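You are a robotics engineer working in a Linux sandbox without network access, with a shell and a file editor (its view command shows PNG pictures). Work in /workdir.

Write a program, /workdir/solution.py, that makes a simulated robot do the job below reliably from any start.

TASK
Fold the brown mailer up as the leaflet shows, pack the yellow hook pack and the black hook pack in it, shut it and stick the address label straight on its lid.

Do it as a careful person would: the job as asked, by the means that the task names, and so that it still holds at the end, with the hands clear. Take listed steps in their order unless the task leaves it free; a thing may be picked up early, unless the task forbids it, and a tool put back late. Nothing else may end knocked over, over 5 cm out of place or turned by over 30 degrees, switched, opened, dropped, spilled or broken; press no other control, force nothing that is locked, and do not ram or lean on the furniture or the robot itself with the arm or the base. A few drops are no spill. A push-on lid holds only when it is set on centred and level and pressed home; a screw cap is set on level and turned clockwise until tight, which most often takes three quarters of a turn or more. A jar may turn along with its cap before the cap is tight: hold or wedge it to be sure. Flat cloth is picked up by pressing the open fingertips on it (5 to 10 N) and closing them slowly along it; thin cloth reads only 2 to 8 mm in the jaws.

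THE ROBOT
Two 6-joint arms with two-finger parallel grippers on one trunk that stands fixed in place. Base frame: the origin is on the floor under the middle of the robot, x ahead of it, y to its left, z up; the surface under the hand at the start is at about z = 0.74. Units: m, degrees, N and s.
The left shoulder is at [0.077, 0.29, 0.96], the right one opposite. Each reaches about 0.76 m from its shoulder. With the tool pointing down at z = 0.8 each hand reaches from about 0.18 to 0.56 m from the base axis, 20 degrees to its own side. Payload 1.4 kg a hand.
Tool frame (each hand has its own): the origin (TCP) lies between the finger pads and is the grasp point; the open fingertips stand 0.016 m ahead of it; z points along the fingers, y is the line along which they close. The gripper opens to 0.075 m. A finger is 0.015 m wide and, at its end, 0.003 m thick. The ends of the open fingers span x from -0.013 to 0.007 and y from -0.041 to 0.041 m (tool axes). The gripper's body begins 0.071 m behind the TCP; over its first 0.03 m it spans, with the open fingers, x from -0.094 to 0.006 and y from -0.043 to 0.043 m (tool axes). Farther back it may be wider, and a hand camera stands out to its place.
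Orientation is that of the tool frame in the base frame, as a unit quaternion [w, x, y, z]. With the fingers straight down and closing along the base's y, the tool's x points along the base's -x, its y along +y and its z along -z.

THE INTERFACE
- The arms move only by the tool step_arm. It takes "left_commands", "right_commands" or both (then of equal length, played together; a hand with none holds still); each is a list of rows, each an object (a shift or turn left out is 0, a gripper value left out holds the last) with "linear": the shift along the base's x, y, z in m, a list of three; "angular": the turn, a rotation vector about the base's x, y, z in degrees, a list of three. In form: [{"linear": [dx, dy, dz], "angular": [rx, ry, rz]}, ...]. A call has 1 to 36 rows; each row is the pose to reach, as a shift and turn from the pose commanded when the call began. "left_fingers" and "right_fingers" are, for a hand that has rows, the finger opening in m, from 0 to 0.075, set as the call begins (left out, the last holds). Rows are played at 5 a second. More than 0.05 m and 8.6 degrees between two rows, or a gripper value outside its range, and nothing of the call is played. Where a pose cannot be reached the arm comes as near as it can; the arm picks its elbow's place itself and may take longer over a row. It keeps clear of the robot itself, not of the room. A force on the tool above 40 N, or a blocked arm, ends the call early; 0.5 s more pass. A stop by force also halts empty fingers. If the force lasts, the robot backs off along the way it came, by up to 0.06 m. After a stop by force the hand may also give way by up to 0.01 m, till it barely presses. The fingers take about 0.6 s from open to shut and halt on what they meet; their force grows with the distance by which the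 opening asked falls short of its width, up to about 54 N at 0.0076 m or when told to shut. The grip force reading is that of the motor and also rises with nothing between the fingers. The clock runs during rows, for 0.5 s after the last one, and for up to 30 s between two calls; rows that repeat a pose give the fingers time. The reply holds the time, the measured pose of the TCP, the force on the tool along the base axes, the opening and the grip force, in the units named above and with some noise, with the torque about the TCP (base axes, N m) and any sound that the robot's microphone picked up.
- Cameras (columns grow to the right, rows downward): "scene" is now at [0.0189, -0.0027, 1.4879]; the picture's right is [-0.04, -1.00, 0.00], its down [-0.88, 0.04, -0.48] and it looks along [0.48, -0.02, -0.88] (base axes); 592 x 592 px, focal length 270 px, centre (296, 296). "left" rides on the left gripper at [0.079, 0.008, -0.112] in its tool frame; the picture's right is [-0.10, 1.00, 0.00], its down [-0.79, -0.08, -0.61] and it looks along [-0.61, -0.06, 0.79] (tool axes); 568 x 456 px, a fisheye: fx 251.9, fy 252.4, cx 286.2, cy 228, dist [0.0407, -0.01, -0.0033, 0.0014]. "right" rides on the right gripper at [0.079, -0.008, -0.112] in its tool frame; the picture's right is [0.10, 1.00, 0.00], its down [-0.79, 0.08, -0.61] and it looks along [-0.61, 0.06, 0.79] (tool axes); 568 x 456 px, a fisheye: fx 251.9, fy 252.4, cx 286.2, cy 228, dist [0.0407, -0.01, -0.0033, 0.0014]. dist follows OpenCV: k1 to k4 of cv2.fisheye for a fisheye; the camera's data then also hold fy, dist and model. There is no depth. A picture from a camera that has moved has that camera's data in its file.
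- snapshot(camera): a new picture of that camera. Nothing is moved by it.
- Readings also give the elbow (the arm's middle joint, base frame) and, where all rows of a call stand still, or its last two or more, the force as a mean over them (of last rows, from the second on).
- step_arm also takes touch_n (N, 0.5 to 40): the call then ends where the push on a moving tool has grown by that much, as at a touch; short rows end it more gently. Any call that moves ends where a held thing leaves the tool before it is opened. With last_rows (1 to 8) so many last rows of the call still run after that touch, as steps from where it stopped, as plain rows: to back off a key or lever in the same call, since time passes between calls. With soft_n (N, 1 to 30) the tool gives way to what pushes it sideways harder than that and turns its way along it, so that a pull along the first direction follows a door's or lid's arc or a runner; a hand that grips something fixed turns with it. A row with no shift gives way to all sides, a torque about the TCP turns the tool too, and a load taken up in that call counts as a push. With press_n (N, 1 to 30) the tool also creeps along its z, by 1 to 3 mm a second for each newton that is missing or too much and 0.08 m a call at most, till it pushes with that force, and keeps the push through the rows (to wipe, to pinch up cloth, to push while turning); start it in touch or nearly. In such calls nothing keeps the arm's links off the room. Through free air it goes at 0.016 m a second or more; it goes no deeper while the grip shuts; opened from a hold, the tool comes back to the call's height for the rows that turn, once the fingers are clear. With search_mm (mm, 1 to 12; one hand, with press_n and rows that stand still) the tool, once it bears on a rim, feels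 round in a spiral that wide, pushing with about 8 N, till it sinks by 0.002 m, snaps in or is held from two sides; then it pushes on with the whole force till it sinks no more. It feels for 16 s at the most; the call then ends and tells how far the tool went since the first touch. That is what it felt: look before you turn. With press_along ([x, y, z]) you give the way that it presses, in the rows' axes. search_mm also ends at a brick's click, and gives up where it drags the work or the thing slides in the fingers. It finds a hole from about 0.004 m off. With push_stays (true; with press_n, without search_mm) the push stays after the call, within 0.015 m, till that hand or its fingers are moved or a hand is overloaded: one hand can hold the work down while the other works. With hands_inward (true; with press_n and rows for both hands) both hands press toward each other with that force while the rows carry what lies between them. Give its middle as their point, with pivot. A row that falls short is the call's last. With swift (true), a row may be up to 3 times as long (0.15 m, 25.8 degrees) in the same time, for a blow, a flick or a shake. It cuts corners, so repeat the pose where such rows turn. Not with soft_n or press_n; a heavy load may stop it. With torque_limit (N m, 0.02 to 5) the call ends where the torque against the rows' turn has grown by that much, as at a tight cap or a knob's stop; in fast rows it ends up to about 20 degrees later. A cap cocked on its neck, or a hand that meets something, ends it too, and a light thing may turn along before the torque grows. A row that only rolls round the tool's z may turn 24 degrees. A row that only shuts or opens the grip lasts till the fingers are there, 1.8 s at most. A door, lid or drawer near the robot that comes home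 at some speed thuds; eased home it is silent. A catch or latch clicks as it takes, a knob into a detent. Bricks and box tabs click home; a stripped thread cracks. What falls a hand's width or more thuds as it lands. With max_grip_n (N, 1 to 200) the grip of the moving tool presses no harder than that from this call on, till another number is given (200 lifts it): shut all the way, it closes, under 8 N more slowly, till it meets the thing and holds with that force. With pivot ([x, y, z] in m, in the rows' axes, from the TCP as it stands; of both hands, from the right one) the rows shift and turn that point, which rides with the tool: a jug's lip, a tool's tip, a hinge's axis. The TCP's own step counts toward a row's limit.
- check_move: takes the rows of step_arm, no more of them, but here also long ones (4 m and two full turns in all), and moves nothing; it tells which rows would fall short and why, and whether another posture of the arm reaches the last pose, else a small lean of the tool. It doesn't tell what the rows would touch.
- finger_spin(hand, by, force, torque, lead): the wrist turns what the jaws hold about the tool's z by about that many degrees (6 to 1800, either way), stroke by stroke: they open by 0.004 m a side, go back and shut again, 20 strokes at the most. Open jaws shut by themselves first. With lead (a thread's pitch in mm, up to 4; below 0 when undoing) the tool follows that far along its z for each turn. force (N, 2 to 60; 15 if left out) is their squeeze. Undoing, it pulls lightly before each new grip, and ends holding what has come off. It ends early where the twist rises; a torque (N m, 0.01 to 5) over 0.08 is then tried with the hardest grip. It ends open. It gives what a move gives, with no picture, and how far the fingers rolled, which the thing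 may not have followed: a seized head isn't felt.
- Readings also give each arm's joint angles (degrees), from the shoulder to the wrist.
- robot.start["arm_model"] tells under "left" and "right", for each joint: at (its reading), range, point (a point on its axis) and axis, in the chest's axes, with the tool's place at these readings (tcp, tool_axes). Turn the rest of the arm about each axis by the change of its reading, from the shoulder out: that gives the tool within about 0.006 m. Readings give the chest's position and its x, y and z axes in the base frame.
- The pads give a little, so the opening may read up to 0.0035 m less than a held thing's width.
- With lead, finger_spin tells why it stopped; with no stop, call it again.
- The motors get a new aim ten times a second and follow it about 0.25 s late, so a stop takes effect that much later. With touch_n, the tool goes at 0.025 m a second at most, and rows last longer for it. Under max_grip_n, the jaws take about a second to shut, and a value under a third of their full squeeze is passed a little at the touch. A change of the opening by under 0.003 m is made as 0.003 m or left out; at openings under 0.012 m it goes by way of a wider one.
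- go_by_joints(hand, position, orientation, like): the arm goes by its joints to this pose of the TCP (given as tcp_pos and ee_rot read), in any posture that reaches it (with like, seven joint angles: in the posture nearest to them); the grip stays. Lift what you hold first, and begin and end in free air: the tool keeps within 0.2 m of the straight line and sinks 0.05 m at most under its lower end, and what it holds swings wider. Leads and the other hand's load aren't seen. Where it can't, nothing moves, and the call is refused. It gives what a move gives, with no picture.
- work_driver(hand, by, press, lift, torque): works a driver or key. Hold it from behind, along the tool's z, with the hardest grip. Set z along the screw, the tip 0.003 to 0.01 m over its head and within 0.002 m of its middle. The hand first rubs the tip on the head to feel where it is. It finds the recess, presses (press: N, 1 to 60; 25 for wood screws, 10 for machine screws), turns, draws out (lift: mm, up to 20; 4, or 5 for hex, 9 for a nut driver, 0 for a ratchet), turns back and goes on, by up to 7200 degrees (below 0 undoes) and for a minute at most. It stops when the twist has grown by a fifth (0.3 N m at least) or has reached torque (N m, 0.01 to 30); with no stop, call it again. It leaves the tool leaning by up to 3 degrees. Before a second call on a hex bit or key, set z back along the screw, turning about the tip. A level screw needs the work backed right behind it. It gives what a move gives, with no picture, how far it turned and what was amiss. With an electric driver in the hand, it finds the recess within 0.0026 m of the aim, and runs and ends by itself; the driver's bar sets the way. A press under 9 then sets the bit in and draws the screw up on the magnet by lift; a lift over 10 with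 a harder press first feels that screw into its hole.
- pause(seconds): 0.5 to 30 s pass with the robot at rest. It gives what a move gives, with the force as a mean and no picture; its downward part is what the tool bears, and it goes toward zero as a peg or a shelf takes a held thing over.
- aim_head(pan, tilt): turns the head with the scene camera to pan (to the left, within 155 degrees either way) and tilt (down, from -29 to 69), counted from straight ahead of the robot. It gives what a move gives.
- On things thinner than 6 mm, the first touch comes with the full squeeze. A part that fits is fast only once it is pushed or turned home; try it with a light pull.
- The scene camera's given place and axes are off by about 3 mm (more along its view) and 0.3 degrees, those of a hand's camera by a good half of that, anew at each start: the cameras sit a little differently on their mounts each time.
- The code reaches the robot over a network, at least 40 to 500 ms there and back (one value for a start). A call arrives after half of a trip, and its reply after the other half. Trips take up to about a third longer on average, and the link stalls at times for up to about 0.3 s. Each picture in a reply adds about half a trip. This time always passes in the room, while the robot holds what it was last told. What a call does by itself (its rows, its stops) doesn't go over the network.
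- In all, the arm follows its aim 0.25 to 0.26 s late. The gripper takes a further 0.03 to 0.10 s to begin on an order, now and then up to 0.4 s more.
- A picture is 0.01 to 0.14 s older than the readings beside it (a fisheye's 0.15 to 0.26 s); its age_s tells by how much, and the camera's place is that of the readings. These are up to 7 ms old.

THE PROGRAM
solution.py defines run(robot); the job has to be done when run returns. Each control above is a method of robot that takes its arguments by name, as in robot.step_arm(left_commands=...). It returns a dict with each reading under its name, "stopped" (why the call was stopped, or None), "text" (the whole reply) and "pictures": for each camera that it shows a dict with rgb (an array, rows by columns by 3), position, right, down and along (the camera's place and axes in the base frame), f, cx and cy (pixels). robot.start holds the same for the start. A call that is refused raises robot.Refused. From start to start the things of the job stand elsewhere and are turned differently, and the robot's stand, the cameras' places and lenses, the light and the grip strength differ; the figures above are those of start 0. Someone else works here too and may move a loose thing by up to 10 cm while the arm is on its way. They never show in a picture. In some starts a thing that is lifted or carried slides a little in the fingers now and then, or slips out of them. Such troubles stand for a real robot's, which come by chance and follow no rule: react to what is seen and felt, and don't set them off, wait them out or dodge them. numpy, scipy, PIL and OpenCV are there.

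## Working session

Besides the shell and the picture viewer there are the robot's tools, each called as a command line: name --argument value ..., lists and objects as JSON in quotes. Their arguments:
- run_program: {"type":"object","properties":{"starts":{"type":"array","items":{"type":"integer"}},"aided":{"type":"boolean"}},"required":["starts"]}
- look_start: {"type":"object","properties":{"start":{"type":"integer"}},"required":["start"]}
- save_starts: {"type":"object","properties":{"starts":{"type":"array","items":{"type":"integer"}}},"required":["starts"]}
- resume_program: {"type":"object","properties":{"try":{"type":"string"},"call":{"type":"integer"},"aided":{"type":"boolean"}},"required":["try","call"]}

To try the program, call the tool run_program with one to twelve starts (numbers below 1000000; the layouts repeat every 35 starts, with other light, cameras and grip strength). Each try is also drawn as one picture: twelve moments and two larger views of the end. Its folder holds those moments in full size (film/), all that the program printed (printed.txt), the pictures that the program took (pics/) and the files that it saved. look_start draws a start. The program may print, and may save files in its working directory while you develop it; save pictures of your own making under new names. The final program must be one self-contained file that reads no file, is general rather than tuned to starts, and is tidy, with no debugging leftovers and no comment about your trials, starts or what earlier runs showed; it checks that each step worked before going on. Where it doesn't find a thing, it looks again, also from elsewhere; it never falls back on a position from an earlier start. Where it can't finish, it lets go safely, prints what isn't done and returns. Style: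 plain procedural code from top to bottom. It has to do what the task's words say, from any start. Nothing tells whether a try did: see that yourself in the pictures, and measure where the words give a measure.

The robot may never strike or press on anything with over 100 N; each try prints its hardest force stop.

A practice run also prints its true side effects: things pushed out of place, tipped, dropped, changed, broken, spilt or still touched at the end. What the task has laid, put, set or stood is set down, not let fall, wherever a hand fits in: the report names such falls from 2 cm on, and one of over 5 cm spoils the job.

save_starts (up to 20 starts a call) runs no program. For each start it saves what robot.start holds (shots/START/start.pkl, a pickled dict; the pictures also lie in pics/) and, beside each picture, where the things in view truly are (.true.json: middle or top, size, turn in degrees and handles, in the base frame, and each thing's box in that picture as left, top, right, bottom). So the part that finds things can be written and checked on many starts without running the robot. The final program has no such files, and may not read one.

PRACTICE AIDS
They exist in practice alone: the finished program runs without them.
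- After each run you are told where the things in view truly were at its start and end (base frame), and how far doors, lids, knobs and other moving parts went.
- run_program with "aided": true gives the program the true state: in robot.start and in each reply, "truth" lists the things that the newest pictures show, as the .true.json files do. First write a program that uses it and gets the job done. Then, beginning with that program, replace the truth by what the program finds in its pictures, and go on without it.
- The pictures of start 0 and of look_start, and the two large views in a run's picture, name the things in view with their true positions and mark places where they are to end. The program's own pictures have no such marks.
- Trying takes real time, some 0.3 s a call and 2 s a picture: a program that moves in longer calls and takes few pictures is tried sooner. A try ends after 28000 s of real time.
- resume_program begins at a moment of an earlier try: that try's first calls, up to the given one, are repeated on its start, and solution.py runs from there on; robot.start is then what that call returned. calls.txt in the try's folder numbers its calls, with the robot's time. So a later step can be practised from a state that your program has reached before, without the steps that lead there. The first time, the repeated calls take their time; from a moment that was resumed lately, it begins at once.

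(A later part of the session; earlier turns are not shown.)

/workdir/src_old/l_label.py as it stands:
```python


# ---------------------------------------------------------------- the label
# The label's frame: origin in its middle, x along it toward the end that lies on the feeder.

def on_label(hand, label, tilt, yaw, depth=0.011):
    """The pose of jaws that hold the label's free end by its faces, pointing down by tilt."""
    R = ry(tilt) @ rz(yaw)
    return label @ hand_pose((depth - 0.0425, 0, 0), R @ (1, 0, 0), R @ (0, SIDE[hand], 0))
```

```bash
cd /workdir; cat src/h_fold.py src/f_model.py
```

```text
# ---------------------------------------------------------------- working on the mailer

def slanted(hand, tip, lean, pitch=0, roll=0, finger=0.0, yaw=0):
    """The pose of a hand that leans out to its own side and points forward by pitch, with its fingertips at tip in the
    mailer's frame. Its camera faces the front at roll 0 and its own side at roll 90. With open jaws, finger leads from
    their middle to the fingertip meant: above 0 the outer one at roll 0, the rear one at roll 90.
    yaw swings the leaning hand round toward the front."""
    s = SIDE[hand]
    R = rz(s * yaw) @ ry(-pitch) @ rx(-s * lean) @ rz(-s * roll)
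    return S["box"] @ hand_pose(tip, R @ (0, 0, -1), R @ (-1, 0, 0), TIP + vec(0, s * finger, 0))


def easiest(hand, poses_for, choices):
    """The first of the choices whose poses the arm reaches with ease; else the one that comes nearest to that."""
    return max(choices, key=lambda choice: min([8, *(ease(hand, T) for T in poses_for(choice))]))


def along_box(v):
    return S["box"][:3, :3] @ np.asarray(v, float)


def outward(name, angle):
    return along_box(crease_frame(name, angle)[:3, 0])


def tangent(name, angle):
    return along_box(crease_frame(name, angle)[:3, 2])


def hold(hand, u, v, lean, pitch=0, roll=0, force=23, width=0, yaw=0):
    """Presses the mailer onto the table with the fingertips, with this force or as hard as the soft wrist allows."""
    T = slanted(hand, (u, v, CARD), lean, pitch, roll, yaw=yaw)
    force *= min(1, 22 / angle_between(T, wound_up(hand, T, (0, 0, -force))))
    hop(hand, raised(T, 0.025), width=width)
    move({hand: [T, (T, (0, 0, -force))]}, speed=0.08)
    S["hold"] = hand, T, force


def let_go(height):
    hand, T, _ = S.pop("hold")
    move({hand: [T, raised(T, height)]}, speed=0.12)


def release(width=0.03, back=0.06):
    """Opens the holding hand and draws it back along its fingers."""
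    hand, T, _ = S.pop("hold")
    move({hand: T})
    grip({hand: width}, 2, max_grip_n=200)
    move({hand: backed(T, back)})


def work(hand, steps, **options):
    """Moves a hand through poses and forces, while the holding hand pushes the other way."""
    steps = [step if isinstance(step, tuple) else (step, np.zeros(3)) for step in steps]
    paths = {hand: steps}
    if "hold" in S:
        holder, T, force = S["hold"]
        twist = lambda U, push: np.cross(apply(U, TIP) - apply(T, TIP), push)[2] / STIFFNESS[5]
        paths[holder] = [(hand_pose(apply(T, TIP), *(rz(-twist(U, push)) @ T[:3, [2, 0]]).T), vec(-0.7 * push[0], -0.7 * push[1], -force))
                         for U, push in steps]
    move(paths, **options)


def insist(hand, limit, rest):
    """Pushes harder, up to a limit, till the fingertips are where they are aimed."""
    for _ in range(2):
        q = motor_joints(hand, S["aim"][hand])[0]
        tip = lambda force: apply(arm_frames(hand, q + wind_up(hand, q, force))[4], TIP)
        give = np.stack([tip(0.1 * axis) - tip(np.zeros(3)) for axis in np.eye(3)], 1) / 0.1
        push = S["push"][hand] + np.linalg.solve(give, apply(S["aim"][hand], TIP) - apply(tool(hand), TIP))
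        work(hand, [(S["aim"][hand], push * min(1, limit / np.linalg.norm(push)))], rest=rest)


def spring(name, angle):
    """The moment (N m) with which a crease resists at this angle."""
    length = np.ptp(apply(UNCREASE[name], PANELS[name][2])[:, 1])
    return 0.014 * length * np.clip(angle - S["angles"][name], 0, 8 + 0.39 * max(angle, 0))


def bend(hand, name, radius, way, rest=0):
    """Pushes a panel round its crease with the shut fingertips.
    way: rows of the angle, the place along the crease, and the hand's lean, pitch and roll."""
    way = np.array(way, float)
    legs = [np.linspace(a, b, 1 + max(1, int(abs(b[0] - a[0]) / 12)))[1:] for a, b in zip(way, way[1:])]
    work(hand, [(slanted(hand, on_arc(name, angle, radius, along, 0.0045), *attitude), spring(name, angle) / radius * tangent(name, angle))
                for angle, along, *attitude in np.vstack([way[:1]] + legs)], speed=0.07, rest=rest)


def way_aside(hand):
    """The way to a pose out at a hand's own side, from where it does not hide the mailer."""
    up = at_least(S["aim"][hand], 0.09)
    aside = [slanted(hand, (u, SIDE[hand] * v, 0.13), 15, 15, 45) for u, v in ((0, 0.21), (0.04, 0.24), (-0.05, 0.18))]
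    return [up] + swing(hand, up, easiest(hand, lambda T: [T], aside))


def step_aside(*hands):
    travel({hand: way_aside(hand) for hand in hands})
    for hand in hands:
        renew_command(hand)


# ---------------------------------------------------------------- the front and the back wall

def flick(hand, name):
    """Pushes a fingertip against a flat ear's edge and drags the edge up, so that it stays a little up.
    Gives how much higher than thought the fingertip felt the table."""
    edge = lambda a, r=0.053: slanted(hand, on_arc(name, a, r, SIDE[hand] * 0.08, 0.0015), 8, finger=0.03)
    beside = edge(0, 0.06)
    hop(hand, raised(beside, 0.03), width=0.06)
    move({hand: [raised(beside, 0.008), beside, (beside, (0, 0, -3))]}, speed=0.06, rest=1)
    level = tool(hand)[2, 3] - beside[2, 3]
    start, down, inward = raised(beside, level), vec(0, 0, -1.5), -5 * outward(name, 0)
    work(hand, [raised(start, 0.002), start, (start, down), (raised(edge(0), level), down + inward)], speed=0.02, rest=2)
    work(hand, [(raised(edge(0), level), inward)], rest=2)
    work(hand, [(raised(edge(a), level), 1.2 * tangent(name, a) - 5 * outward(name, a)) for a in (8, 16, 24, 32)], speed=0.03, rest=8)
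    work(hand, [raised(edge(32), level), raised(edge(32, 0.065), level)], speed=0.08)
    return level


def lift_front_wall(hand):
    """Gets under a front ear, pinches it and lifts the front wall off the table by it."""
    s, name = SIDE[hand], hand + " front ear"
    hold(other(hand), -0.015, s * -0.02, 40, -8)
    level = flick(hand, name)
    under = lambda a, r, u, lean, width: raised(slanted(hand, on_arc(name, a, r, s * u, 0.0015), lean, finger=width / 2), level)
    work(hand, [raised(under(0, 0.066, 0.082, 25, 0.03), 0.015)], fingers={hand: 0.03})
    work(hand, [raised(under(0, r, 0.082, 30, 0.03), 0.0015) for r in (0.064, 0.045)], speed=0.04)
    work(hand, [under(20, 0.04, 0.085, 38, 0.03), under(35, 0.032, 0.088, 42, 0.03), under(48, 0.026, 0.09, 42, 0.018)], speed=0.05)
    turned = lambda a, T: S["box"] @ crease_frame("front", a) @ inv(S["box"] @ crease_frame("front")) @ T
    skewed = [under(48, 0.026, 0.09, 42, 0.003) @ pose(ry(-skew), TIP - ry(-skew) @ TIP) for skew in (0, 5, 10, 15)]
    pinched = easiest(hand, lambda T: [T, turned(40, T)], skewed)
    top = next((a for a in (40, 37, 34) if ease(hand, turned(a, pinched)) > -3), 31)
    work(hand, [pinched], fingers={hand: 0}, rest=3)
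    require(opening(hand) > 0.001, "the front ear was not caught")
    work(hand, [(turned(a, pinched), vec(0, 0, 2.5)) for a in (5, 15, 27, top)], speed=0.05, rest=8)
    work(hand, [turned(20, pinched)])
    work(hand, [turned(20, pinched)], fingers={hand: 0.02}, rest=2)
    work(hand, [backed(turned(20, pinched), 0.06)])
    let_go(0.06)
    S["angles"].update({"front": 19, name: 25})
    step_aside(*HANDS)
    track("front")
    require(S["angles"]["front"] > 10, "the front wall did not stay off the table")


def raise_front_wall():
    """Pushes the lifted front wall up by its edge, with the front finger, and on past upright."""

    def room(hand, lean, pitch):
        ends = [slanted(hand, (u, SIDE[hand] * 0.026, z), *slant, 90)
                for u, z, *slant in ((-0.093, 0.013, lean, pitch), (-0.093, 0.085, lean, pitch), (-0.01, 0.046, lean + 5, 8))]
        return min(8, ease(other(hand), slanted(other(hand), (0.048, SIDE[hand] * -0.04, 0.085), 40)), *(ease(hand, T) for T in ends))

    hand, lean, pitch = max(((hand, lean, pitch) for lean in (25, 32, 39) for pitch in (8, 3, -1) for hand in HANDS), key=lambda way: room(*way))
    along, start, width = -SIDE[hand] * 0.03, S["angles"]["front"], 0.066
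    hold(other(hand), 0.048, SIDE[hand] * -0.04, 40)
    finger_at = lambda point, lean=lean, pitch=pitch: slanted(hand, point, lean, pitch, 90, -width / 2)
    at_edge = lambda a, out=0.0: backed(finger_at(on_arc("front", a, 0.061, along, 0.0015) - (out, 0, 0)), -0.011)
    on_face = lambda a, radius, behind: finger_at(on_arc("front", a, radius, along, behind), lean + 5, 8)
    hop(hand, raised(at_edge(start, 0.01), 0.04), width=width)
    work(hand, [at_edge(start, 0.01), at_edge(start, 0.002)]
         + [(at_edge(a), along_box(4 * ry(-min(30, 90 - a))[:, 0])) for a in np.linspace(start + 2, 70, 4)], speed=0.06)
    work(hand, [(on_face(a, 0.049, 0.0015), spring("front", a) / 0.049 * tangent("front", a)) for a in (85, 98, 112)], speed=0.07, rest=10)
    work(hand, [on_face(80, 0.05, 0.002), on_face(50, 0.055, 0.003), raised(on_face(50, 0.055, 0.003), 0.05)])
    let_go(0.09)
    S["angles"]["front"] = 59
    step_aside(*HANDS)
    track("front")
    require(S["angles"]["front"] > 42, "the front wall did not stay up")


def pinch(hand, T, width, over, back=0.055):
    """Comes along the fingers to pose T and shuts the jaws on the card there."""
    hop(hand, backed(T, back), over, width)
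    move({hand: T}, speed=0.1)
    grip({hand: 0})
    require(opening(hand) > 0.001, f"the {hand} hand did not catch the card")


def on_front_wall(hand, angle, along, lean):
    return slanted(hand, on_arc("front", angle, 0.032, along), lean, 90 - angle, 90)


def pinch_front_wall(hand, along, lean):
    """Pinches the front wall; close to the robot the fingers come more steeply than it stands. Gives their angle."""
    now = np.clip(S["angles"]["front"], 66, 88)
    at = lambda angle: slanted(hand, on_arc("front", now, 0.032, along), lean, 90 - angle, 90)
    angle = easiest(hand, lambda angle: [at(angle), backed(at(angle), 0.05)], np.linspace(now, max(now, 84), 4))
    pinch(hand, at(angle), 0.04 if now > 75 else 0.06 + 0.0008 * (angle - now), 0.1, back=0.05)
    return angle


def hold_front_wall(hand, place=None, angle=88):
    """Pinches the front wall, stands it upright, slides the mailer to a place by it and holds it down there."""
    along = -0.042 * SIDE[hand]
    at_angle = lambda a: on_front_wall(hand, a, along, 35)
    move({hand: [(at_angle(a), (0, 0, -3)) for a in np.linspace(pinch_front_wall(hand, along, 35), angle, 3)[1:]]}, speed=0.08)
    S["angles"]["front"] = angle
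    if place is not None:
        S["box"] = place
        move({hand: raised(at_angle(angle), 0.002), other(hand): way_aside(other(hand))[-1]}, speed=0.08, rest=1)
        S["box"] = shifted(place, (tool(hand) - S["aim"][hand])[:3, 3] * (1, 1, 0))
    move({hand: [at_angle(angle), (at_angle(angle), (0, 0, -8))]})
    S["hold"] = hand, at_angle(angle), 8


def bring_to(place):
    """Slides the mailer to a place by its front wall, unless it is about there."""
    if distance(S["box"], place) > 0.015 or angle_between(S["box"], place) > 5:
        front = S["angles"]["front"]
        landed = lambda angle: place @ inv(S["box"]) @ on_front_wall("right", angle, 0.042, 35)
        hold_front_wall("right", place, easiest("right", lambda angle: [landed(angle), backed(landed(angle), 0.06)], (68, 75, 82, 88)))
        release(0.066)
        S["angles"]["front"] = front
        step_aside(*HANDS)
        track("front", "back")


def on_wing(back, lid, fold):
    """The pose, in the mailer's frame, of the left jaws on the lid's wing: at these slopes of the back wall and the lid,
    and this fold of the wing."""
    return placings({"back": back, "lid": lid - back, "left wing": fold})["left wing"] @ hand_pose((0.168, 0.09, 0.0015), (-0.06, -1, 0))


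def lift_lid(place):
    """Lifts the blank by its front wall and trails it to a place, takes the wing of the lid that is then off the table,
    sets the blank down and pulls the lid up."""
    hand, holder = "left", "right"
    grasp = lambda angle: inv(S["box"]) @ on_front_wall(holder, angle, 0.03, 30)
    landed = easiest(holder, lambda T: [T, backed(T, 0.045)], [place @ grasp(angle) for angle in (66, 72, 78, 84)])
    bent = max(0, S["angles"]["back"] - 4)
    drooping = pose(ry(19), (-0.003, 0, -0.023)) @ on_wing(4 + bent, 10 + bent, 22)
    aloft = easiest(hand, lambda T: [T @ drooping, backed(T @ drooping, 0.07)],
                    [place @ pose(rz(yaw) @ rx(15), (0, -0.02, 0.1)) for yaw in (0, 7, 14, 21)])
    pinch_front_wall(holder, 0.03, 30)
    hop(hand, backed(aloft @ drooping, 0.07), 0.1, 0.066)
    move({holder: [raised(S["aim"][holder], 0.03), aloft @ grasp(66)]}, speed=0.1, rest=2)
    move({hand: aloft @ drooping}, speed=0.1)
    grip({hand: 0})
    caught = opening(hand) > 0.001
    S["box"] = place
    move({holder: [raised(landed, 0.04), landed],
          hand: [raised(place @ on_wing(12, 12, 24), 0.025), place @ on_wing(24, 24, 26)]}, speed=0.08)
    require(caught, "the lid's wing was not caught")
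    S["hold"] = holder, landed, 0
    release(0.05, 0.045)
    hold(holder, -0.02, 0, 15, 20, 90, force=15)
    S["angles"].update({"back": 22, "lid": 2, "left wing": 26})
    track()
    strain = lambda a: np.sign(a) * min(abs(a), 8 + 0.37 * abs(a))
    work(hand, [(S["box"] @ on_wing(back, lid, fold), (0.057 * strain(back) - 0.049 * strain(lid - back)) * tangent("back", back))
                for back, lid, fold in ((24, 24, 26), (42, 39, 26), (60, 54, 23), (80, 70, 20), (100, 86, 18))], speed=0.07, rest=3)
    work(hand, [S["box"] @ on_wing(75, 70, 15), S["box"] @ on_wing(52, 52, 12)], speed=0.07)
    work(hand, [S["aim"][hand]], fingers={hand: 0.03}, rest=2)
    work(hand, [backed(S["aim"][hand], 0.06)])
    let_go(0.09)
    S["angles"].update({"back": 46, "lid": 0, "left wing": 10})
    step_aside(*HANDS)
    track("back", also=[{"back": 0}])
    require(S["angles"]["back"] > 22, "the lid did not stay up")


def behind_lid(hand, angle, radius, pitch, v=0.058, yaw=0):
    """The pose of shut fingers that come from the side behind the lid, at this angle of the back wall."""
    lean, roll = (np.interp(angle, (122, 160), ends) for ends in ((62, 32), (0, 45)))
    return slanted(hand, on_arc("back", angle, radius, SIDE[hand] * v, 0.0065), lean, pitch, roll, yaw=yaw)


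def push_lid(hand, way, rest=0):
    """Pushes the back wall round its crease by the lid. way: rows of the angle, the radius, the hand's pitch and, if any, its yaw."""
    work(hand, [(behind_lid(hand, angle, radius, pitch, 0.058, *yaw), spring("back", angle) / radius * tangent("back", angle))
                for angle, radius, pitch, *yaw in way], speed=0.08, rest=rest)


def leave_lid(hand, *angles):
    """Lets the back wall spring back through these angles and takes the fingers out to the side."""
    at = lambda angle, v, yaw: behind_lid(hand, angle, 0.084, max(0, 70 - angle), v, yaw)
    yaw = easiest(hand, lambda yaw: [at(angles[-1], v, yaw) for v in (0.058, 0.15)], (0, 8, 16))
    work(hand, [at(angle, 0.058, yaw * (angle < 105)) for angle in angles] + [at(angles[-1], 0.15, yaw)], speed=0.1)


def raise_back_wall():
    """Bends the back wall far over, by the lid, so that it comes to rest about upright."""
    bring_to(choose_place(BACK_POSES + TAKING_POSES, 0.23, WIDE_FEET)[0])
    start = np.clip(S["angles"]["back"] - 16, 25, 50)
    yaw = easiest("right", lambda yaw: [slanted("right", (-0.012, -0.172, z), 42, 0, 90, yaw=yaw) for z in (CARD, 0.03)], (0, 15, -15, 30, 45))
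    hold("right", -0.012, -0.172, 42, 0, 90, width=0.07, yaw=yaw)
    held = tool("right")
    yaw = easiest("left", lambda yaw: [behind_lid("left", start, 0.11, 20, v, yaw) for v in (0.15, 0.058)], (0, 8, 16, 24))
    go("left", behind_lid("left", start, 0.11, 20, 0.15, yaw), 0)
    push_lid("left", [(start, 0.11, 20, yaw), (55, 0.095, 14, yaw / 2), (70, 0.082, 8), (90, 0.075, 0), (105, 0.076, 0), (122, 0.078, 5)], 1)
    rest, S["angles"]["back"] = S["angles"]["back"], 118
    track()
    S["angles"]["back"] = rest
    push_lid("left", [(122, 0.078, 5), (137, 0.078, 10), (150, 0.076, 15), (168, 0.074, 15)], 2)
    insist("left", 11, rest=3)
    S["hold"] = "right", shifted(S["hold"][1], (tool("right") - held)[:3, 3] * (1, 1, 0)), S["hold"][2]
    leave_lid("left", 132, 118, 100, 76)
    let_go(0.09)
    S["angles"].update({"back": 88, "left back ear": -18, "right back ear": -18})
    step_aside(*HANDS)
    track("front", "back")


# ---------------------------------------------------------------- the mailer's panels

def make_panels():
    """For each panel: its parent, its crease (x out along the flat panel, z up) and its corners in the flat blank."""
    panels = {}

    def add(name, parent, origin, heading, outline):
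        crease = pose(rz(heading), (origin[0] / 1000, origin[1] / 1000, CARD / 2))
        panels[name] = parent, crease, np.array([(x / 1000, y / 1000, z) for x, y in outline for z in (0, CARD)])

    def both(half):
        return half + [(x, -y) for x, y in half[::-1]]

    add("floor", None, (0, 0), 0, both([(-56.5, 88), (56.5, 88)]))
    add("front", "floor", (-56.5, 0), 180, both([(-117.5, 85), (-56.5, 85)]))
    add("back", "floor", (56.5, 0), 0, both([(56.5, 85), (117.5, 85)]))
    add("lid", "back", (117.5, 0), 0, both([(117.5, 77), (227.5, 77)]))
    add("flap", "lid", (227.5, 0), 0, both([(227.5, 73), (267, 73), (278, 69), (282, 58)]))
    ear = [(60, 85), (60, 138), (101, 138), (116, 116), (116, 85)]
    for hand, s in SIDE.items():
        for name, parent, y, outline in (
                ("front ear", "front", 85, [(-x, y) for x, y in ear]), ("back ear", "back", 85, ear),
                ("wing", "lid", 77, [(119, 77), (119, 83), (130, 102), (145, 114), (168, 128), (201, 128), (219.5, 77)]),
                ("outer", "floor", 88.2, [(-57.5, 88.2), (-57.5, 149.3), (57.5, 149.3), (57.5, 88.2)]),
                ("top", hand + " outer", 149.3, [(-52.5, 149.3), (-52.5, 156.1), (52.5, 156.1), (52.5, 149.3)]),
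                ("inner", hand + " top", 156.1, [(-52.5, 156.1), (-49.5, 216), (49.5, 216), (52.5, 156.1)])):
            add(f"{hand} {name}", parent, (0, s * y), s * 90, [(x, s * y) for x, y in outline])
    return panels


PANELS = make_panels()
UNCREASE = {name: inv(crease) for name, (_, crease, _) in PANELS.items()}


def placings(changes=None):
    """For each panel the transform from the flat blank to the folded mailer, with these changes to the known angles."""
    angles, out = {**S["angles"], **(changes or {})}, {None: np.eye(4)}
    for name, (parent, crease, _) in PANELS.items():
        out[name] = out[parent] @ crease @ pose(ry(-angles[name])) @ UNCREASE[name] if angles[name] else out[parent]
    return out


def crease_frame(name, angle=0.0):
    """The frame of a panel at this angle, in the mailer's frame: x from its crease outward, z the way it folds."""
    return placings()[PANELS[name][0]] @ PANELS[name][1] @ pose(ry(-angle))


def on_arc(name, angle, radius, along=0.0, behind=0.0):
    """The point, in the mailer's frame, that lies behind a panel's middle plane when its crease is at this angle."""
    return apply(crease_frame(name, angle), (radius, along, -behind))


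def mailer_edges():
    """Points along the edges of all panels."""
    placed = placings()
    return np.vstack([apply(S["box"] @ placed[name], np.linspace(corners, np.roll(corners, 2, 0), 4).reshape(-1, 3)[1::2])
                      for name, (_, _, corners) in PANELS.items()])


def track(*names, also=(), cameras=(), within=0):
    """Measures anew where the mailer stands, and the angles of the named creases; also: other angles that they may have.
    within: how far (mm) it may have been moved. Gives how well the pictures agree."""
    pictures = [look(camera) for camera in ("scene", *cameras)]
    colour = pictures[0]["colour"]
    pictures[0]["colour"] = np.where(is_paper(colour)[..., None] > 0, without_arms(pictures[0], S["reply"])["colour"], colour)

    def solids_of(x):
        box, placed = nudged(S["box"], x), placings({n: S["angles"][n] + a for n, a in zip(names, x[3:])})
        return [apply(box @ placed[n], corners) for n, (_, _, corners) in PANELS.items()]

    for reach in (within, 0, 0):
        folds = [[angles.get(n, S["angles"][n]) - S["angles"][n] for n in names] for angles in ({}, *also)]
        steps = range(-reach, reach + 1, 24)
        starts = [np.r_[u, v, yaw, fold] for u, v, yaw, fold in itertools.product(steps, steps, range(-reach // 3, reach // 3 + 1, 10), folds)]
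        points = np.vstack([solid for fold in folds for solid in solids_of(np.r_[0, 0, 0, fold])])
        centre = (points.min(0) + points.max(0)) / 2
        radius = np.linalg.norm(points - centre, axis=1).max() + 0.05 + reach / 1000
        x, agreement = fit_solids(pictures, mailer_vote, centre, radius, solids_of, vec(10, 10, 4, *[12] * len(names)), starts)
        require(agreement > 0.33, "the mailer is not where it was")
        S["box"] = nudged(S["box"], x)
        S["angles"].update({n: S["angles"][n] + a for n, a in zip(names, x[3:])})
        if not reach and np.hypot(x[0], x[1]) < 25 and agreement > 0.7:
            break
    return agreement


def find_mailer():
    """Finds the mailer again after a step has failed, also where it has been moved or a side wall has sprung back."""
    park(*HANDS)
    if S["angles"]["front"] < 10:
        locate_blank()
    loose = [f"{S['side']} {part}" for part in ("outer", "top", "inner")] if "side" in S and not S["clicks"] else []
    sprung = [dict(zip(loose, angles)) for angles in ((0, 0, 0), (48, 40, 60), (90, 80, 100)) if loose]
    hinged = ["lid"] if S.get("side") == "right" or S["clicks"] else ["front", "back"]
    if loose and "front" in hinged:
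        S["angles"].update(front=52, back=80)
    box, angles = S["box"], dict(S["angles"])
    for within in (120, 264):
        with contextlib.suppress(Failed):
            if track(*hinged, *loose, also=sprung, within=within) > 0.7 and on_table_by(S["box"][:3, 3]) > 0:
                return
        S.update(box=box, angles=dict(angles))
    raise Failed("the mailer was not found again")
```

```bash
cd /workdir; cat src/k_lid.py src/l_label.py src/m_job.py
```

```text
# ---------------------------------------------------------------- the lid

def twist_wing(hand):
    """Pinches a wing of the standing lid and turns it forward; the lid leans back a little so that the wing clears the side."""
    name, lid = hand + " wing", S["angles"]["lid"]
    start = S["box"] @ placings()[name]
    grasp = lambda lean: inv(start) @ slanted(hand, on_arc(name, S["angles"][name], 0.018, -SIDE[hand] * 0.185), lean, 0, 90)
    at = lambda lean, back, angle: S["box"] @ placings({"lid": lid - back, name: angle})[name] @ grasp(lean)
    lean = easiest(hand, lambda lean: [backed(start @ grasp(lean), 0.05), at(lean, 10, 25), at(lean, 0, 95)], (42, 50, 35, 58, 28))
    pinch(hand, start @ grasp(lean), 0.05, 0.13, back=0.05)
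    work(hand, [at(lean, *way) for way in ((10, 25), (10, 50), (5, 75), (0, 95))], speed=0.08, rest=3)
    work(hand, [at(lean, 0, 72), at(lean, 0, 50)], speed=0.08)
    work(hand, [at(lean, 0, 50)], fingers={hand: 0.03}, rest=2)
    work(hand, [backed(at(lean, 0, 50), 0.06)])
    S["angles"][name] = 50


def crease_wing(hand):
    """Pushes a wing on round with the front finger and shuts the jaws on wing and lid.
    So sharp a fold springs back to about square."""
    name, along, width = hand + " wing", -SIDE[hand] * 0.18, 0.054
    front = lambda a: slanted(hand, on_arc(name, a, 0.036, along, np.interp(a, (60, 100), (0.0045, 0.0015))), 60, 0, 90, -width / 2)
    hop(hand, backed(front(20), 0.04), 0.13, width)
    work(hand, [front(20)] + [(front(a), spring(name, a) / 0.036 * tangent(name, a)) for a in range(45, 136, 15)], speed=0.07)
    shut = slanted(hand, on_arc(name, 180, 0.032, along, 0.0015), 60, 0, 90)
    work(hand, [shut], fingers={hand: 0}, rest=10)
    thickness = opening(hand)
    work(hand, [shut], fingers={hand: width}, rest=2)
    work(hand, [front(a) for a in (135, 115, 95, 80)] + [backed(front(80), 0.05)], speed=0.1)
    require(0.004 < thickness < 0.012, f"the {hand} wing was not folded")
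    S["angles"][name] = 96


def take_hold(hand, poses=()):
    """Holds the mailer by its front wall, at a place that suits these poses, the shutting of the lid and the laying of the label."""
    taking = lambda yaw: [] if S["label"] is None else [on_label("right", S["label"], 20, yaw)]
    yaw = easiest("right", taking, sorted(range(-40, 41, 5), key=abs))
    laying = [("right", (-54, -20, 84), yaw, 55, 90), ("right", (-54, -20, 84), min(yaw, -12), 55, 90), ("right", (-19, -20, 100), yaw, 65, 90)]
    step_aside(*HANDS)
    track("lid")
    hold_front_wall(hand, choose_place([*poses, *CLOSING_POSES, *laying], feet=FEET[:2], left=0.15)[0])
    track("lid")


def fold_wing(hand):
    take_hold(other(hand), 3 * WING_POSES if hand == "left" else mirrored(WING_POSES))
    if S["angles"][hand + " wing"] < 40:
        twist_wing(hand)
    crease_wing(hand)
    step_aside(hand)
    release(0.04)


def fold_flap():
    """Pinches the tuck flap and bends it forward, leaning the lid back to get further."""
    hand = "right"
    take_hold(other(hand))
    start = S["angles"]["lid"]

    def at(lean, flap, lid):
        point = apply(placings({"lid": lid, "flap": flap})["flap"], (0.2475, 0.02 * SIDE[hand], CARD / 2))
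        return slanted(hand, point, lean, flap + lid + S["angles"]["back"] - 90, 90)

    lean = easiest(hand, lambda lean: [backed(at(lean, 0, start), 0.05), at(lean, 100, -28)], (35, 42, 49, 56, 63))
    pinch(hand, at(lean, 0, start), 0.06, 0.22, back=0.05)
    work(hand, [at(lean, flap, -0.28 * flap) for flap in (20, 40, 60, 80, 100)], speed=0.08, rest=6)
    work(hand, [at(lean, 80, -12), at(lean, 58, 8), at(lean, 56, 0)], speed=0.08)
    work(hand, [at(lean, 56, 0)], fingers={hand: 0.04}, rest=2)
    work(hand, [backed(at(lean, 56, 0), 0.06)])
    S["angles"].update(flap=55, lid=0)
    release(0.04)
    step_aside(*HANDS)
    track("lid", "flap", also=[{"flap": 0}])
    require(S["angles"]["flap"] > 25, "the tuck flap did not stay bent")
    S["angles"]["flap"] = 55


def over_ridge(hand, lid, flap, lean):
    """The pose of open jaws whose front fingertip is on the flap and whose rear one is over the lid; their opening; and the
    force that holds both creases at these angles. The fingers point the way they push, since the wrist is soft across them."""
    placed, width = placings({"lid": lid, "flap": flap}), np.interp(flap, (95, 107), (0.054, 0.042))
    point = apply(placed["flap"], (0.2635, 0.01 * SIDE[hand], -0.003))
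    levers = [np.cross(point - apply(placed[name], PANELS[name][1][:3, 3]), (0, 1, 0))[[0, 2]] for name in ("lid", "flap")]
    u, z = 0.9 * np.linalg.solve(levers, [spring("lid", lid), spring("flap", flap)])
    return slanted(hand, point, lean, np.interp(lid + flap, (60, 110), (0, 36)), 90, -width / 2), width, along_box((u, 0, z))


def tuck_flap(hand, lean):
    """Pushes the flap in with the front finger and leads the lid down, till the flap is behind the front wall.
    The mailer backs onto the other hand, whose give tells where it is. Gives the lead that the hand needed."""
    box, stop, lead = S["box"], tool(other(hand)), np.zeros(3)
    for way in ((0, 0), (13, 60), (24, 69), (30, 79), (33, 90), (36, 99), (39, 107), (44, 110), (49, 111), (54, 111), (58, 111), (62, 111), (66, 110)):
        way = np.maximum(way, (S["angles"]["lid"], S["angles"]["flap"]))
        for _ in range(4):
            T, width, force = over_ridge(hand, *way, lean)
            move({hand: [(shifted(T, lead), force)]}, speed=0.05, fingers={hand: width})
            S["box"] = shifted(box, along_box((max(0, (apply(tool(other(hand)), TIP) - apply(stop, TIP)) @ box[:3, 0]), 0, 0)))
            off = apply(over_ridge(hand, *way, lean)[0], TIP) - apply(tool(hand), TIP)
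            lead = np.clip(lead + 0.6 * off, -0.02, 0.02)
            if np.linalg.norm(off) < 0.0035:
                break
        require(np.linalg.norm(off) < 0.012, "the tuck flap jammed")
    return lead


def shut_lid():
    on_lid = lambda hand, lid, pitch, lean: slanted(hand, on_arc("lid", lid, 0.076, 0.01 * SIDE[hand], 0.0025), lean, pitch, 90, 0.021)
    above = lambda hand, lean, out=0: shifted(over_ridge(hand, S["angles"]["lid"], S["angles"]["flap"], lean)[0], along_box((0, SIDE[hand] * out, 0.035)))
    behind = lambda hand, u=0.02: shifted(behind_lid(hand, 90, 0.052, 0, -0.01), along_box((u, 0, 0)))
    hand, lean = max(((h, lean) for lean in (25, 35, 45) for h in HANDS), key=lambda way: min(
        8, *(ease(way[0], T) for T in (above(*way), above(*way, 0.11), over_ridge(way[0], 30, 79, way[1])[0], on_lid(way[0], 90, -8, way[1]))),
        *(ease(other(way[0]), backed(behind(other(way[0])), back)) for back in (0, 0.13))))
    holder = other(hand)
    clear = behind(holder)
    go(holder, backed(clear, 0.13), 0)
    move({holder: [clear, behind(holder, -0.004)]}, speed=0.08, rest=2)
    track("lid")
    go(hand, above(hand, lean, 0.11), 0.054)
    go(hand, above(hand, lean))
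    lead = tuck_flap(hand, lean)
    move({hand: [(shifted(on_lid(hand, a, pitch, lean), share * lead), along_box((2.5 * share, 0, -1.5)))
                 for a, pitch, share in ((69, 36, 1), (73, 28, 0.6), (78, 12, 0), (84, 0, 0), (88, -8, 0))]}, speed=0.05)
    home = on_lid(hand, 90, -8, lean)
    move({hand: [(home, (0, 0, -7))], holder: clear}, speed=0.05, rest=3)
    move({hand: [home, raised(home, 0.008)]}, speed=0.08)
    grip({hand: 0.075})
    move({hand: raised(home, 0.09), holder: backed(clear, 0.08)}, speed=0.08)
    S["angles"].update(lid=90, flap=90)
    step_aside(*HANDS)
    track("lid", "flap", also=[{"lid": 50, "flap": 50}], cameras=HANDS)
    require(S["angles"]["lid"] > 76, "the lid did not stay shut")


# ---------------------------------------------------------------- the label

LABEL_PLACE = pose(p=(0, -0.02, 0.063))


def on_label(hand, label, tilt, yaw, depth=0.013):
    """The pose of jaws that hold the label's free end by its faces, pointing down by tilt."""
    R = ry(tilt) @ rz(yaw)
    return label @ hand_pose((depth - 0.0425, 0, 0), R @ (1, 0, 0), R @ (0, SIDE[hand], 0))


def laid(hand, slope, yaw):
    """The pose of the jaws when the label's far end lies in its place and the label rises from there at this slope."""
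    free, a = 0.072, np.radians(slope)
    return on_label(hand, S["box"] @ shifted(LABEL_PLACE, (free * (1 - np.cos(a)), 0, free * np.sin(a))), 25 + 0.6 * max(0, 24 - slope), yaw)


def dab(u):
    return slanted("left", (u, LABEL_PLACE[1, 3], 0.065), 22, 0, 90)


def press_label(u):
    move({"left": [raised(dab(u), 0.008), dab(u), (dab(u), (0, 0, -5))]}, speed=0.06, rest=2)


def leave_label(u):
    move({"left": [dab(u), raised(dab(u), 0.008)]}, speed=0.06)


def labelled():
    """Whether the label lies on the lid."""
    park(*HANDS)
    track()
    return is_paper(plan_view(look("scene"), S["box"] @ LABEL_PLACE, np.arange(-0.03, 0.03, 0.002), np.arange(-0.02, 0.02, 0.002))).mean() > 0.3


def lay_label():
    """Peels the label off its feeder, lays it on the lid far end first, and holds it there with the other hand while the jaws let go."""
    hand = "right"
    label = seek("label", find_label, hand)
    tilt, yaw = max(((t, y) for t in (25, 20, 15, 11, 35, 45) for y in range(-40, 41, 5)), key=lambda way: min(
        10, ease(hand, on_label(hand, label, *way)), ease(hand, raised(backed(on_label(hand, label, *way), 0.04), 0.06)),
        ease(hand, shifted(laid(hand, 8, way[1]), along_box((-0.025, 0, 0.011)))), ease(hand, laid(hand, 8, way[1])),
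        ease(hand, laid(hand, 31, way[1]))) - 0.05 * (abs(way[0] - 25) + abs(way[1])))
    go(hand, raised(backed(on_label(hand, label, tilt, yaw), 0.03), 0.06), 0.024)
    seen, agreement = fit_label(look(hand), label, 2)
    require(agreement > 0.6 and distance(seen, label) < 0.02, "the label is no longer where it was")
    take = on_label(hand, seen, tilt, yaw)
    move({hand: [backed(take, 0.035), take]}, speed=0.06)
    settle(hand)
    grip({hand: 0})
    move({hand: [shifted(take, seen[:3, :3] @ d) for d in ((-0.005, 0, 0.01), (-0.01, 0, 0.025), (-0.02, 0, 0.05), (-0.03, 0, 0.085))]}, speed=0.04)
    over = raised(laid(hand, 31, yaw), 0.015)
    hop(hand, over, 0.16)
    settle(hand)
    usual = shifted(S["box"] @ LABEL_PLACE, along_box((0.0425, 0, 0.015))) @ pose(ry(31)) @ pose(p=(-0.0425, 0, 0))
    moved = lambda x: nudged(S["box"], x) @ inv(S["box"])
    x, agreement = fit_solids([look("scene")], white_vote, usual[:3, 3], 0.09, lambda x: [apply(moved(x) @ usual, LABEL)], vec(4, 4, 3))
    require(agreement > 0.35 and np.hypot(x[0], x[1]) < 30, "the label is not in the fingers")
    lay = lambda slope: inv(moved(x)) @ laid(hand, slope, yaw)
    move({hand: raised(lay(31), 0.012)}, speed=0.03)
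    settle(hand)
    move({hand: [lay(slope) for slope in (31, 24, 16, 8)]}, speed=0.03)
    hop("left", raised(dab(0.032), 0.015), 0.13, 0)
    press_label(0.032)
    leave_label(0.032)
    press_label(0.016)
    opened = raised(lay(8), 0.003)
    move({hand: opened}, fingers={hand: 0.012}, rest=2)
    move({hand: shifted(opened, along_box((-0.025, 0, 0.008)))}, speed=0.03)
    move({hand: shifted(opened, along_box((-0.025, SIDE[hand] * 0.14, 0.06)))})
    leave_label(0.016)


def stick_label():
    if not labelled():
        lay_label()
    hop("left", raised(dab(0), 0.008), 0.073, 0)
    for u in (0, -0.012, -0.024, -0.036):
        press_label(u)
        leave_label(u)
    step_aside(*HANDS)
    require(labelled(), "the label does not lie on the lid")


# ---------------------------------------------------------------- the job

def keep_trying(step, *args):
    """Does a step; where it fails, clears the hands, finds the mailer again and starts the step anew."""
    for attempt in range(4):
        try:
            if attempt:
                clear_hands()
            if attempt and step is not survey:
                find_mailer()
            return step(*args)
        except (Failed, S["robot"].Refused) as trouble:
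            print(f"Setback: {trouble}.")
    raise Failed


def clear_hands():
    """Sets down a pack that is carried, lets go of the mailer and takes both hands up. An arm that meets something
    on the way swings inward first."""
    S.pop("hold", None)
    for hand in HANDS:
        for inward in (0, 5, 10):
            try:
                if hand == "left" and "carried" in S and opening(hand) > 0.04:
                    hop(hand, raised(S["carried"], 0.004), 0.1)
                S.pop("carried", None)
                S["aim"][hand], S["push"][hand] = tool(hand), np.zeros(3)
                move({hand: S["aim"][hand]})
                grip({hand: min(0.075, opening(hand) + 0.02)}, max_grip_n=200)
                clear = backed(S["aim"][hand], 0.05)
                if not inward and clear[2, 3] < TABLE + 0.3 and ease(hand, clear) > min(0, ease(hand, S["aim"][hand])) - 3:
                    move({hand: clear})
                up = swung(hand, at_least(S["aim"][hand], 0.1), -SIDE[hand] * inward)
                move({hand: easiest(hand, lambda T: [T], [between(up, parked(hand), f) for f in (0, 0.1, 0.2, 0.3)])})
                park(hand)
                break
            except (Failed, S["robot"].Refused) as trouble:
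                print(f"While clearing the {hand} hand: {trouble}.")


def fold_front_wall():
    if S["angles"]["front"] < 10:
        lift_front_wall(make_ready())
    if S["angles"]["front"] < 42:
        raise_front_wall()


def fold_back_wall():
    fold_front_wall()
    if S["angles"]["back"] <= 22:
        lift_lid(choose_place(LID_POSES + TAKING_POSES, 0.28, WIDE_FEET)[0])
    raise_back_wall()
    if S["angles"]["back"] < 74:
        raise_back_wall()
    require(S["angles"]["back"] > 66, "the back wall did not stay up")


def run(robot):
    steps = [("survey the table", survey), ("fold the front wall", fold_front_wall), ("fold the back wall", fold_back_wall),
             ("fold the left side", fold_side, "left"), ("fold the right side", fold_side, "right"), ("press the sides home", press_sides),
             ("pack the yellow hook pack", put_in_pack, "yellow"), ("pack the black hook pack", put_in_pack, "black"),
             ("fold the left wing", fold_wing, "left"), ("fold the right wing", fold_wing, "right"), ("fold the tuck flap", fold_flap),
             ("shut the lid", shut_lid), ("stick the label on", stick_label)]
    begin(robot)
    try:
        while steps:
            keep_trying(*steps[0][1:])
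            steps.pop(0)
    except Failed:
        print(f"Giving up. Not done: {', '.join(step[0] for step in steps)}.")
    clear_hands()
```

```bash
cd /workdir; cat dev/st.sh; cat dev/sum.sh; ls dev; ls runs/110_start16 runs/110_start16/* | head -60
```

```text
#!/bin/bash
# st.sh RUN STAGE FROM_PATTERN N [attempt]
awk "/===== $2/{n++} n==1" runs/$1/log.txt | grep -A${4:-20} -m1 -E "$3" | sed -E 's/^([0-9]+) [a-z_<>]*>/\1 /; s/ +\| +/ | /' | grep -v "PIC" | cut -c1-${5:-170}
#!/bin/bash
# sum.sh RUN : stages, failures and stops of all starts of a run
for d in /workdir/runs/$1_start*; do echo "== $(basename $d) $(tail -1 $d/log.txt | cut -c7-140)"; grep "^=====\|^FAILED\|!!.*\(stopped\|reach\|thud\|slid\)" $d/log.txt | grep -v "held thing" | awk '/^=====/{s=$2;next}{print "  ["s"] "$0}' | sed 's/[LR](.*| //; s/, approached as far as the arm can//; s/; the commanded.*//' | cut -c1-${2:-190} | head -${3:-8}; done
E.npy
att.py
build.py
cal0.pkl
cal7.pkl
cam.py
clear.py
col.py
col2.py
dry.py
dry2.py
e1.py
ed.py
errmodel.py
fitcal.py
fric.py
harness.py
k0.py
k1.py
keys.py
last.py
lg.sh
lib.py
m.png
m0.png
m1.png
m2.png
maps.py
maps2.py
plans.py
poses.pkl
rec.py
rep.py
show.py
slow.py
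smoke.py
spheres.pkl
st.sh
stiff.py
sum.sh
syn.pkl
t1.py
t2.py
t_all.py
t_blank.py
t_body.py
t_c2.py
t_col.py
t_d.py
t_d2.py
t_d3.py
t_d4.py
t_d5.py
t_d6.py
t_d7.py
t_ear.py
t_ear2.py
t_fork.py
t_hold.py
t_lab.py
t_leaf.py
t_low.py
t_low2.py
t_map.py
t_map2.py
t_map3.py
t_map4.py
t_map5.py
t_ov.py
t_pack3.py
t_park.py
t_pk.py
t_pk2.py
t_pk3.py
t_plan.py
t_plan2.py
t_tab.py
t_table.py
t_things.py
t_things2.py
t_tr.py
t_track.py
t_track2.py
t_under.py
t_wall.py
tab.py
tuck.py
upd_syn.py
x1.py
x10.py
x11.py
x12.py
x13.py
x14.py
x15.py
x16.py
x17.py
x18.py
x19.py
x2.py
x20.py
x21.py
x22.py
x3.py
x4.py
x5.py
x5_walls.py
x6.py
x7.py
x8.py
x9.py
x_body.py
x_cal.py
x_data.py
x_txt.py
runs/110_start16/calls.txt
runs/110_start16/ck_000_survey.pkl
runs/110_start16/ck_006_fold_front_wall.pkl
runs/110_start16/ck_079_fold_back_wall.pkl
runs/110_start16/ck_123_fold_side_left.pkl
runs/110_start16/film.png
runs/110_start16/log.txt
runs/110_start16/printed.txt
runs/110_start16/solution.py
runs/110_start16/st_002.pkl
runs/110_start16/st_003.pkl
runs/110_start16/st_004.pkl
runs/110_start16/st_006.pkl
runs/110_start16/st_007.pkl
runs/110_start16/st_009.pkl
runs/110_start16/st_010.pkl
runs/110_start16/st_012.pkl
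runs/110_start16/st_014.pkl
runs/110_start16/st_017.pkl
runs/110_start16/st_018.pkl
runs/110_start16/st_020.pkl
runs/110_start16/st_022.pkl
runs/110_start16/st_028.pkl
runs/110_start16/st_030.pkl
runs/110_start16/st_032.pkl
runs/110_start16/st_034.pkl
runs/110_start16/st_036.pkl
runs/110_start16/st_038.pkl
runs/110_start16/st_041.pkl
runs/110_start16/st_043.pkl
runs/110_start16/st_045.pkl
runs/110_start16/st_047.pkl
runs/110_start16/st_049.pkl
runs/110_start16/st_051.pkl
runs/110_start16/st_070.pkl
runs/110_start16/st_079.pkl
runs/110_start16/st_093.pkl
runs/110_start16/st_100.pkl
runs/110_start16/st_111.pkl
runs/110_start16/st_116.pkl
runs/110_start16/st_123.pkl
runs/110_start16/st_130.pkl
runs/110_start16/st_145.pkl
runs/110_start16/st_224.pkl
runs/110_start16/st_231.pkl
runs/110_start16/st_253.pkl
runs/110_start16/st_260.pkl
runs/110_start16/st_329.pkl

runs/110_start16:
calls.txt
ck_000_survey.pkl
ck_006_fold_front_wall.pkl
ck_079_fold_back_wall.pkl
ck_123_fold_side_left.pkl
film
film.png
log.txt
pics
printed.txt
```

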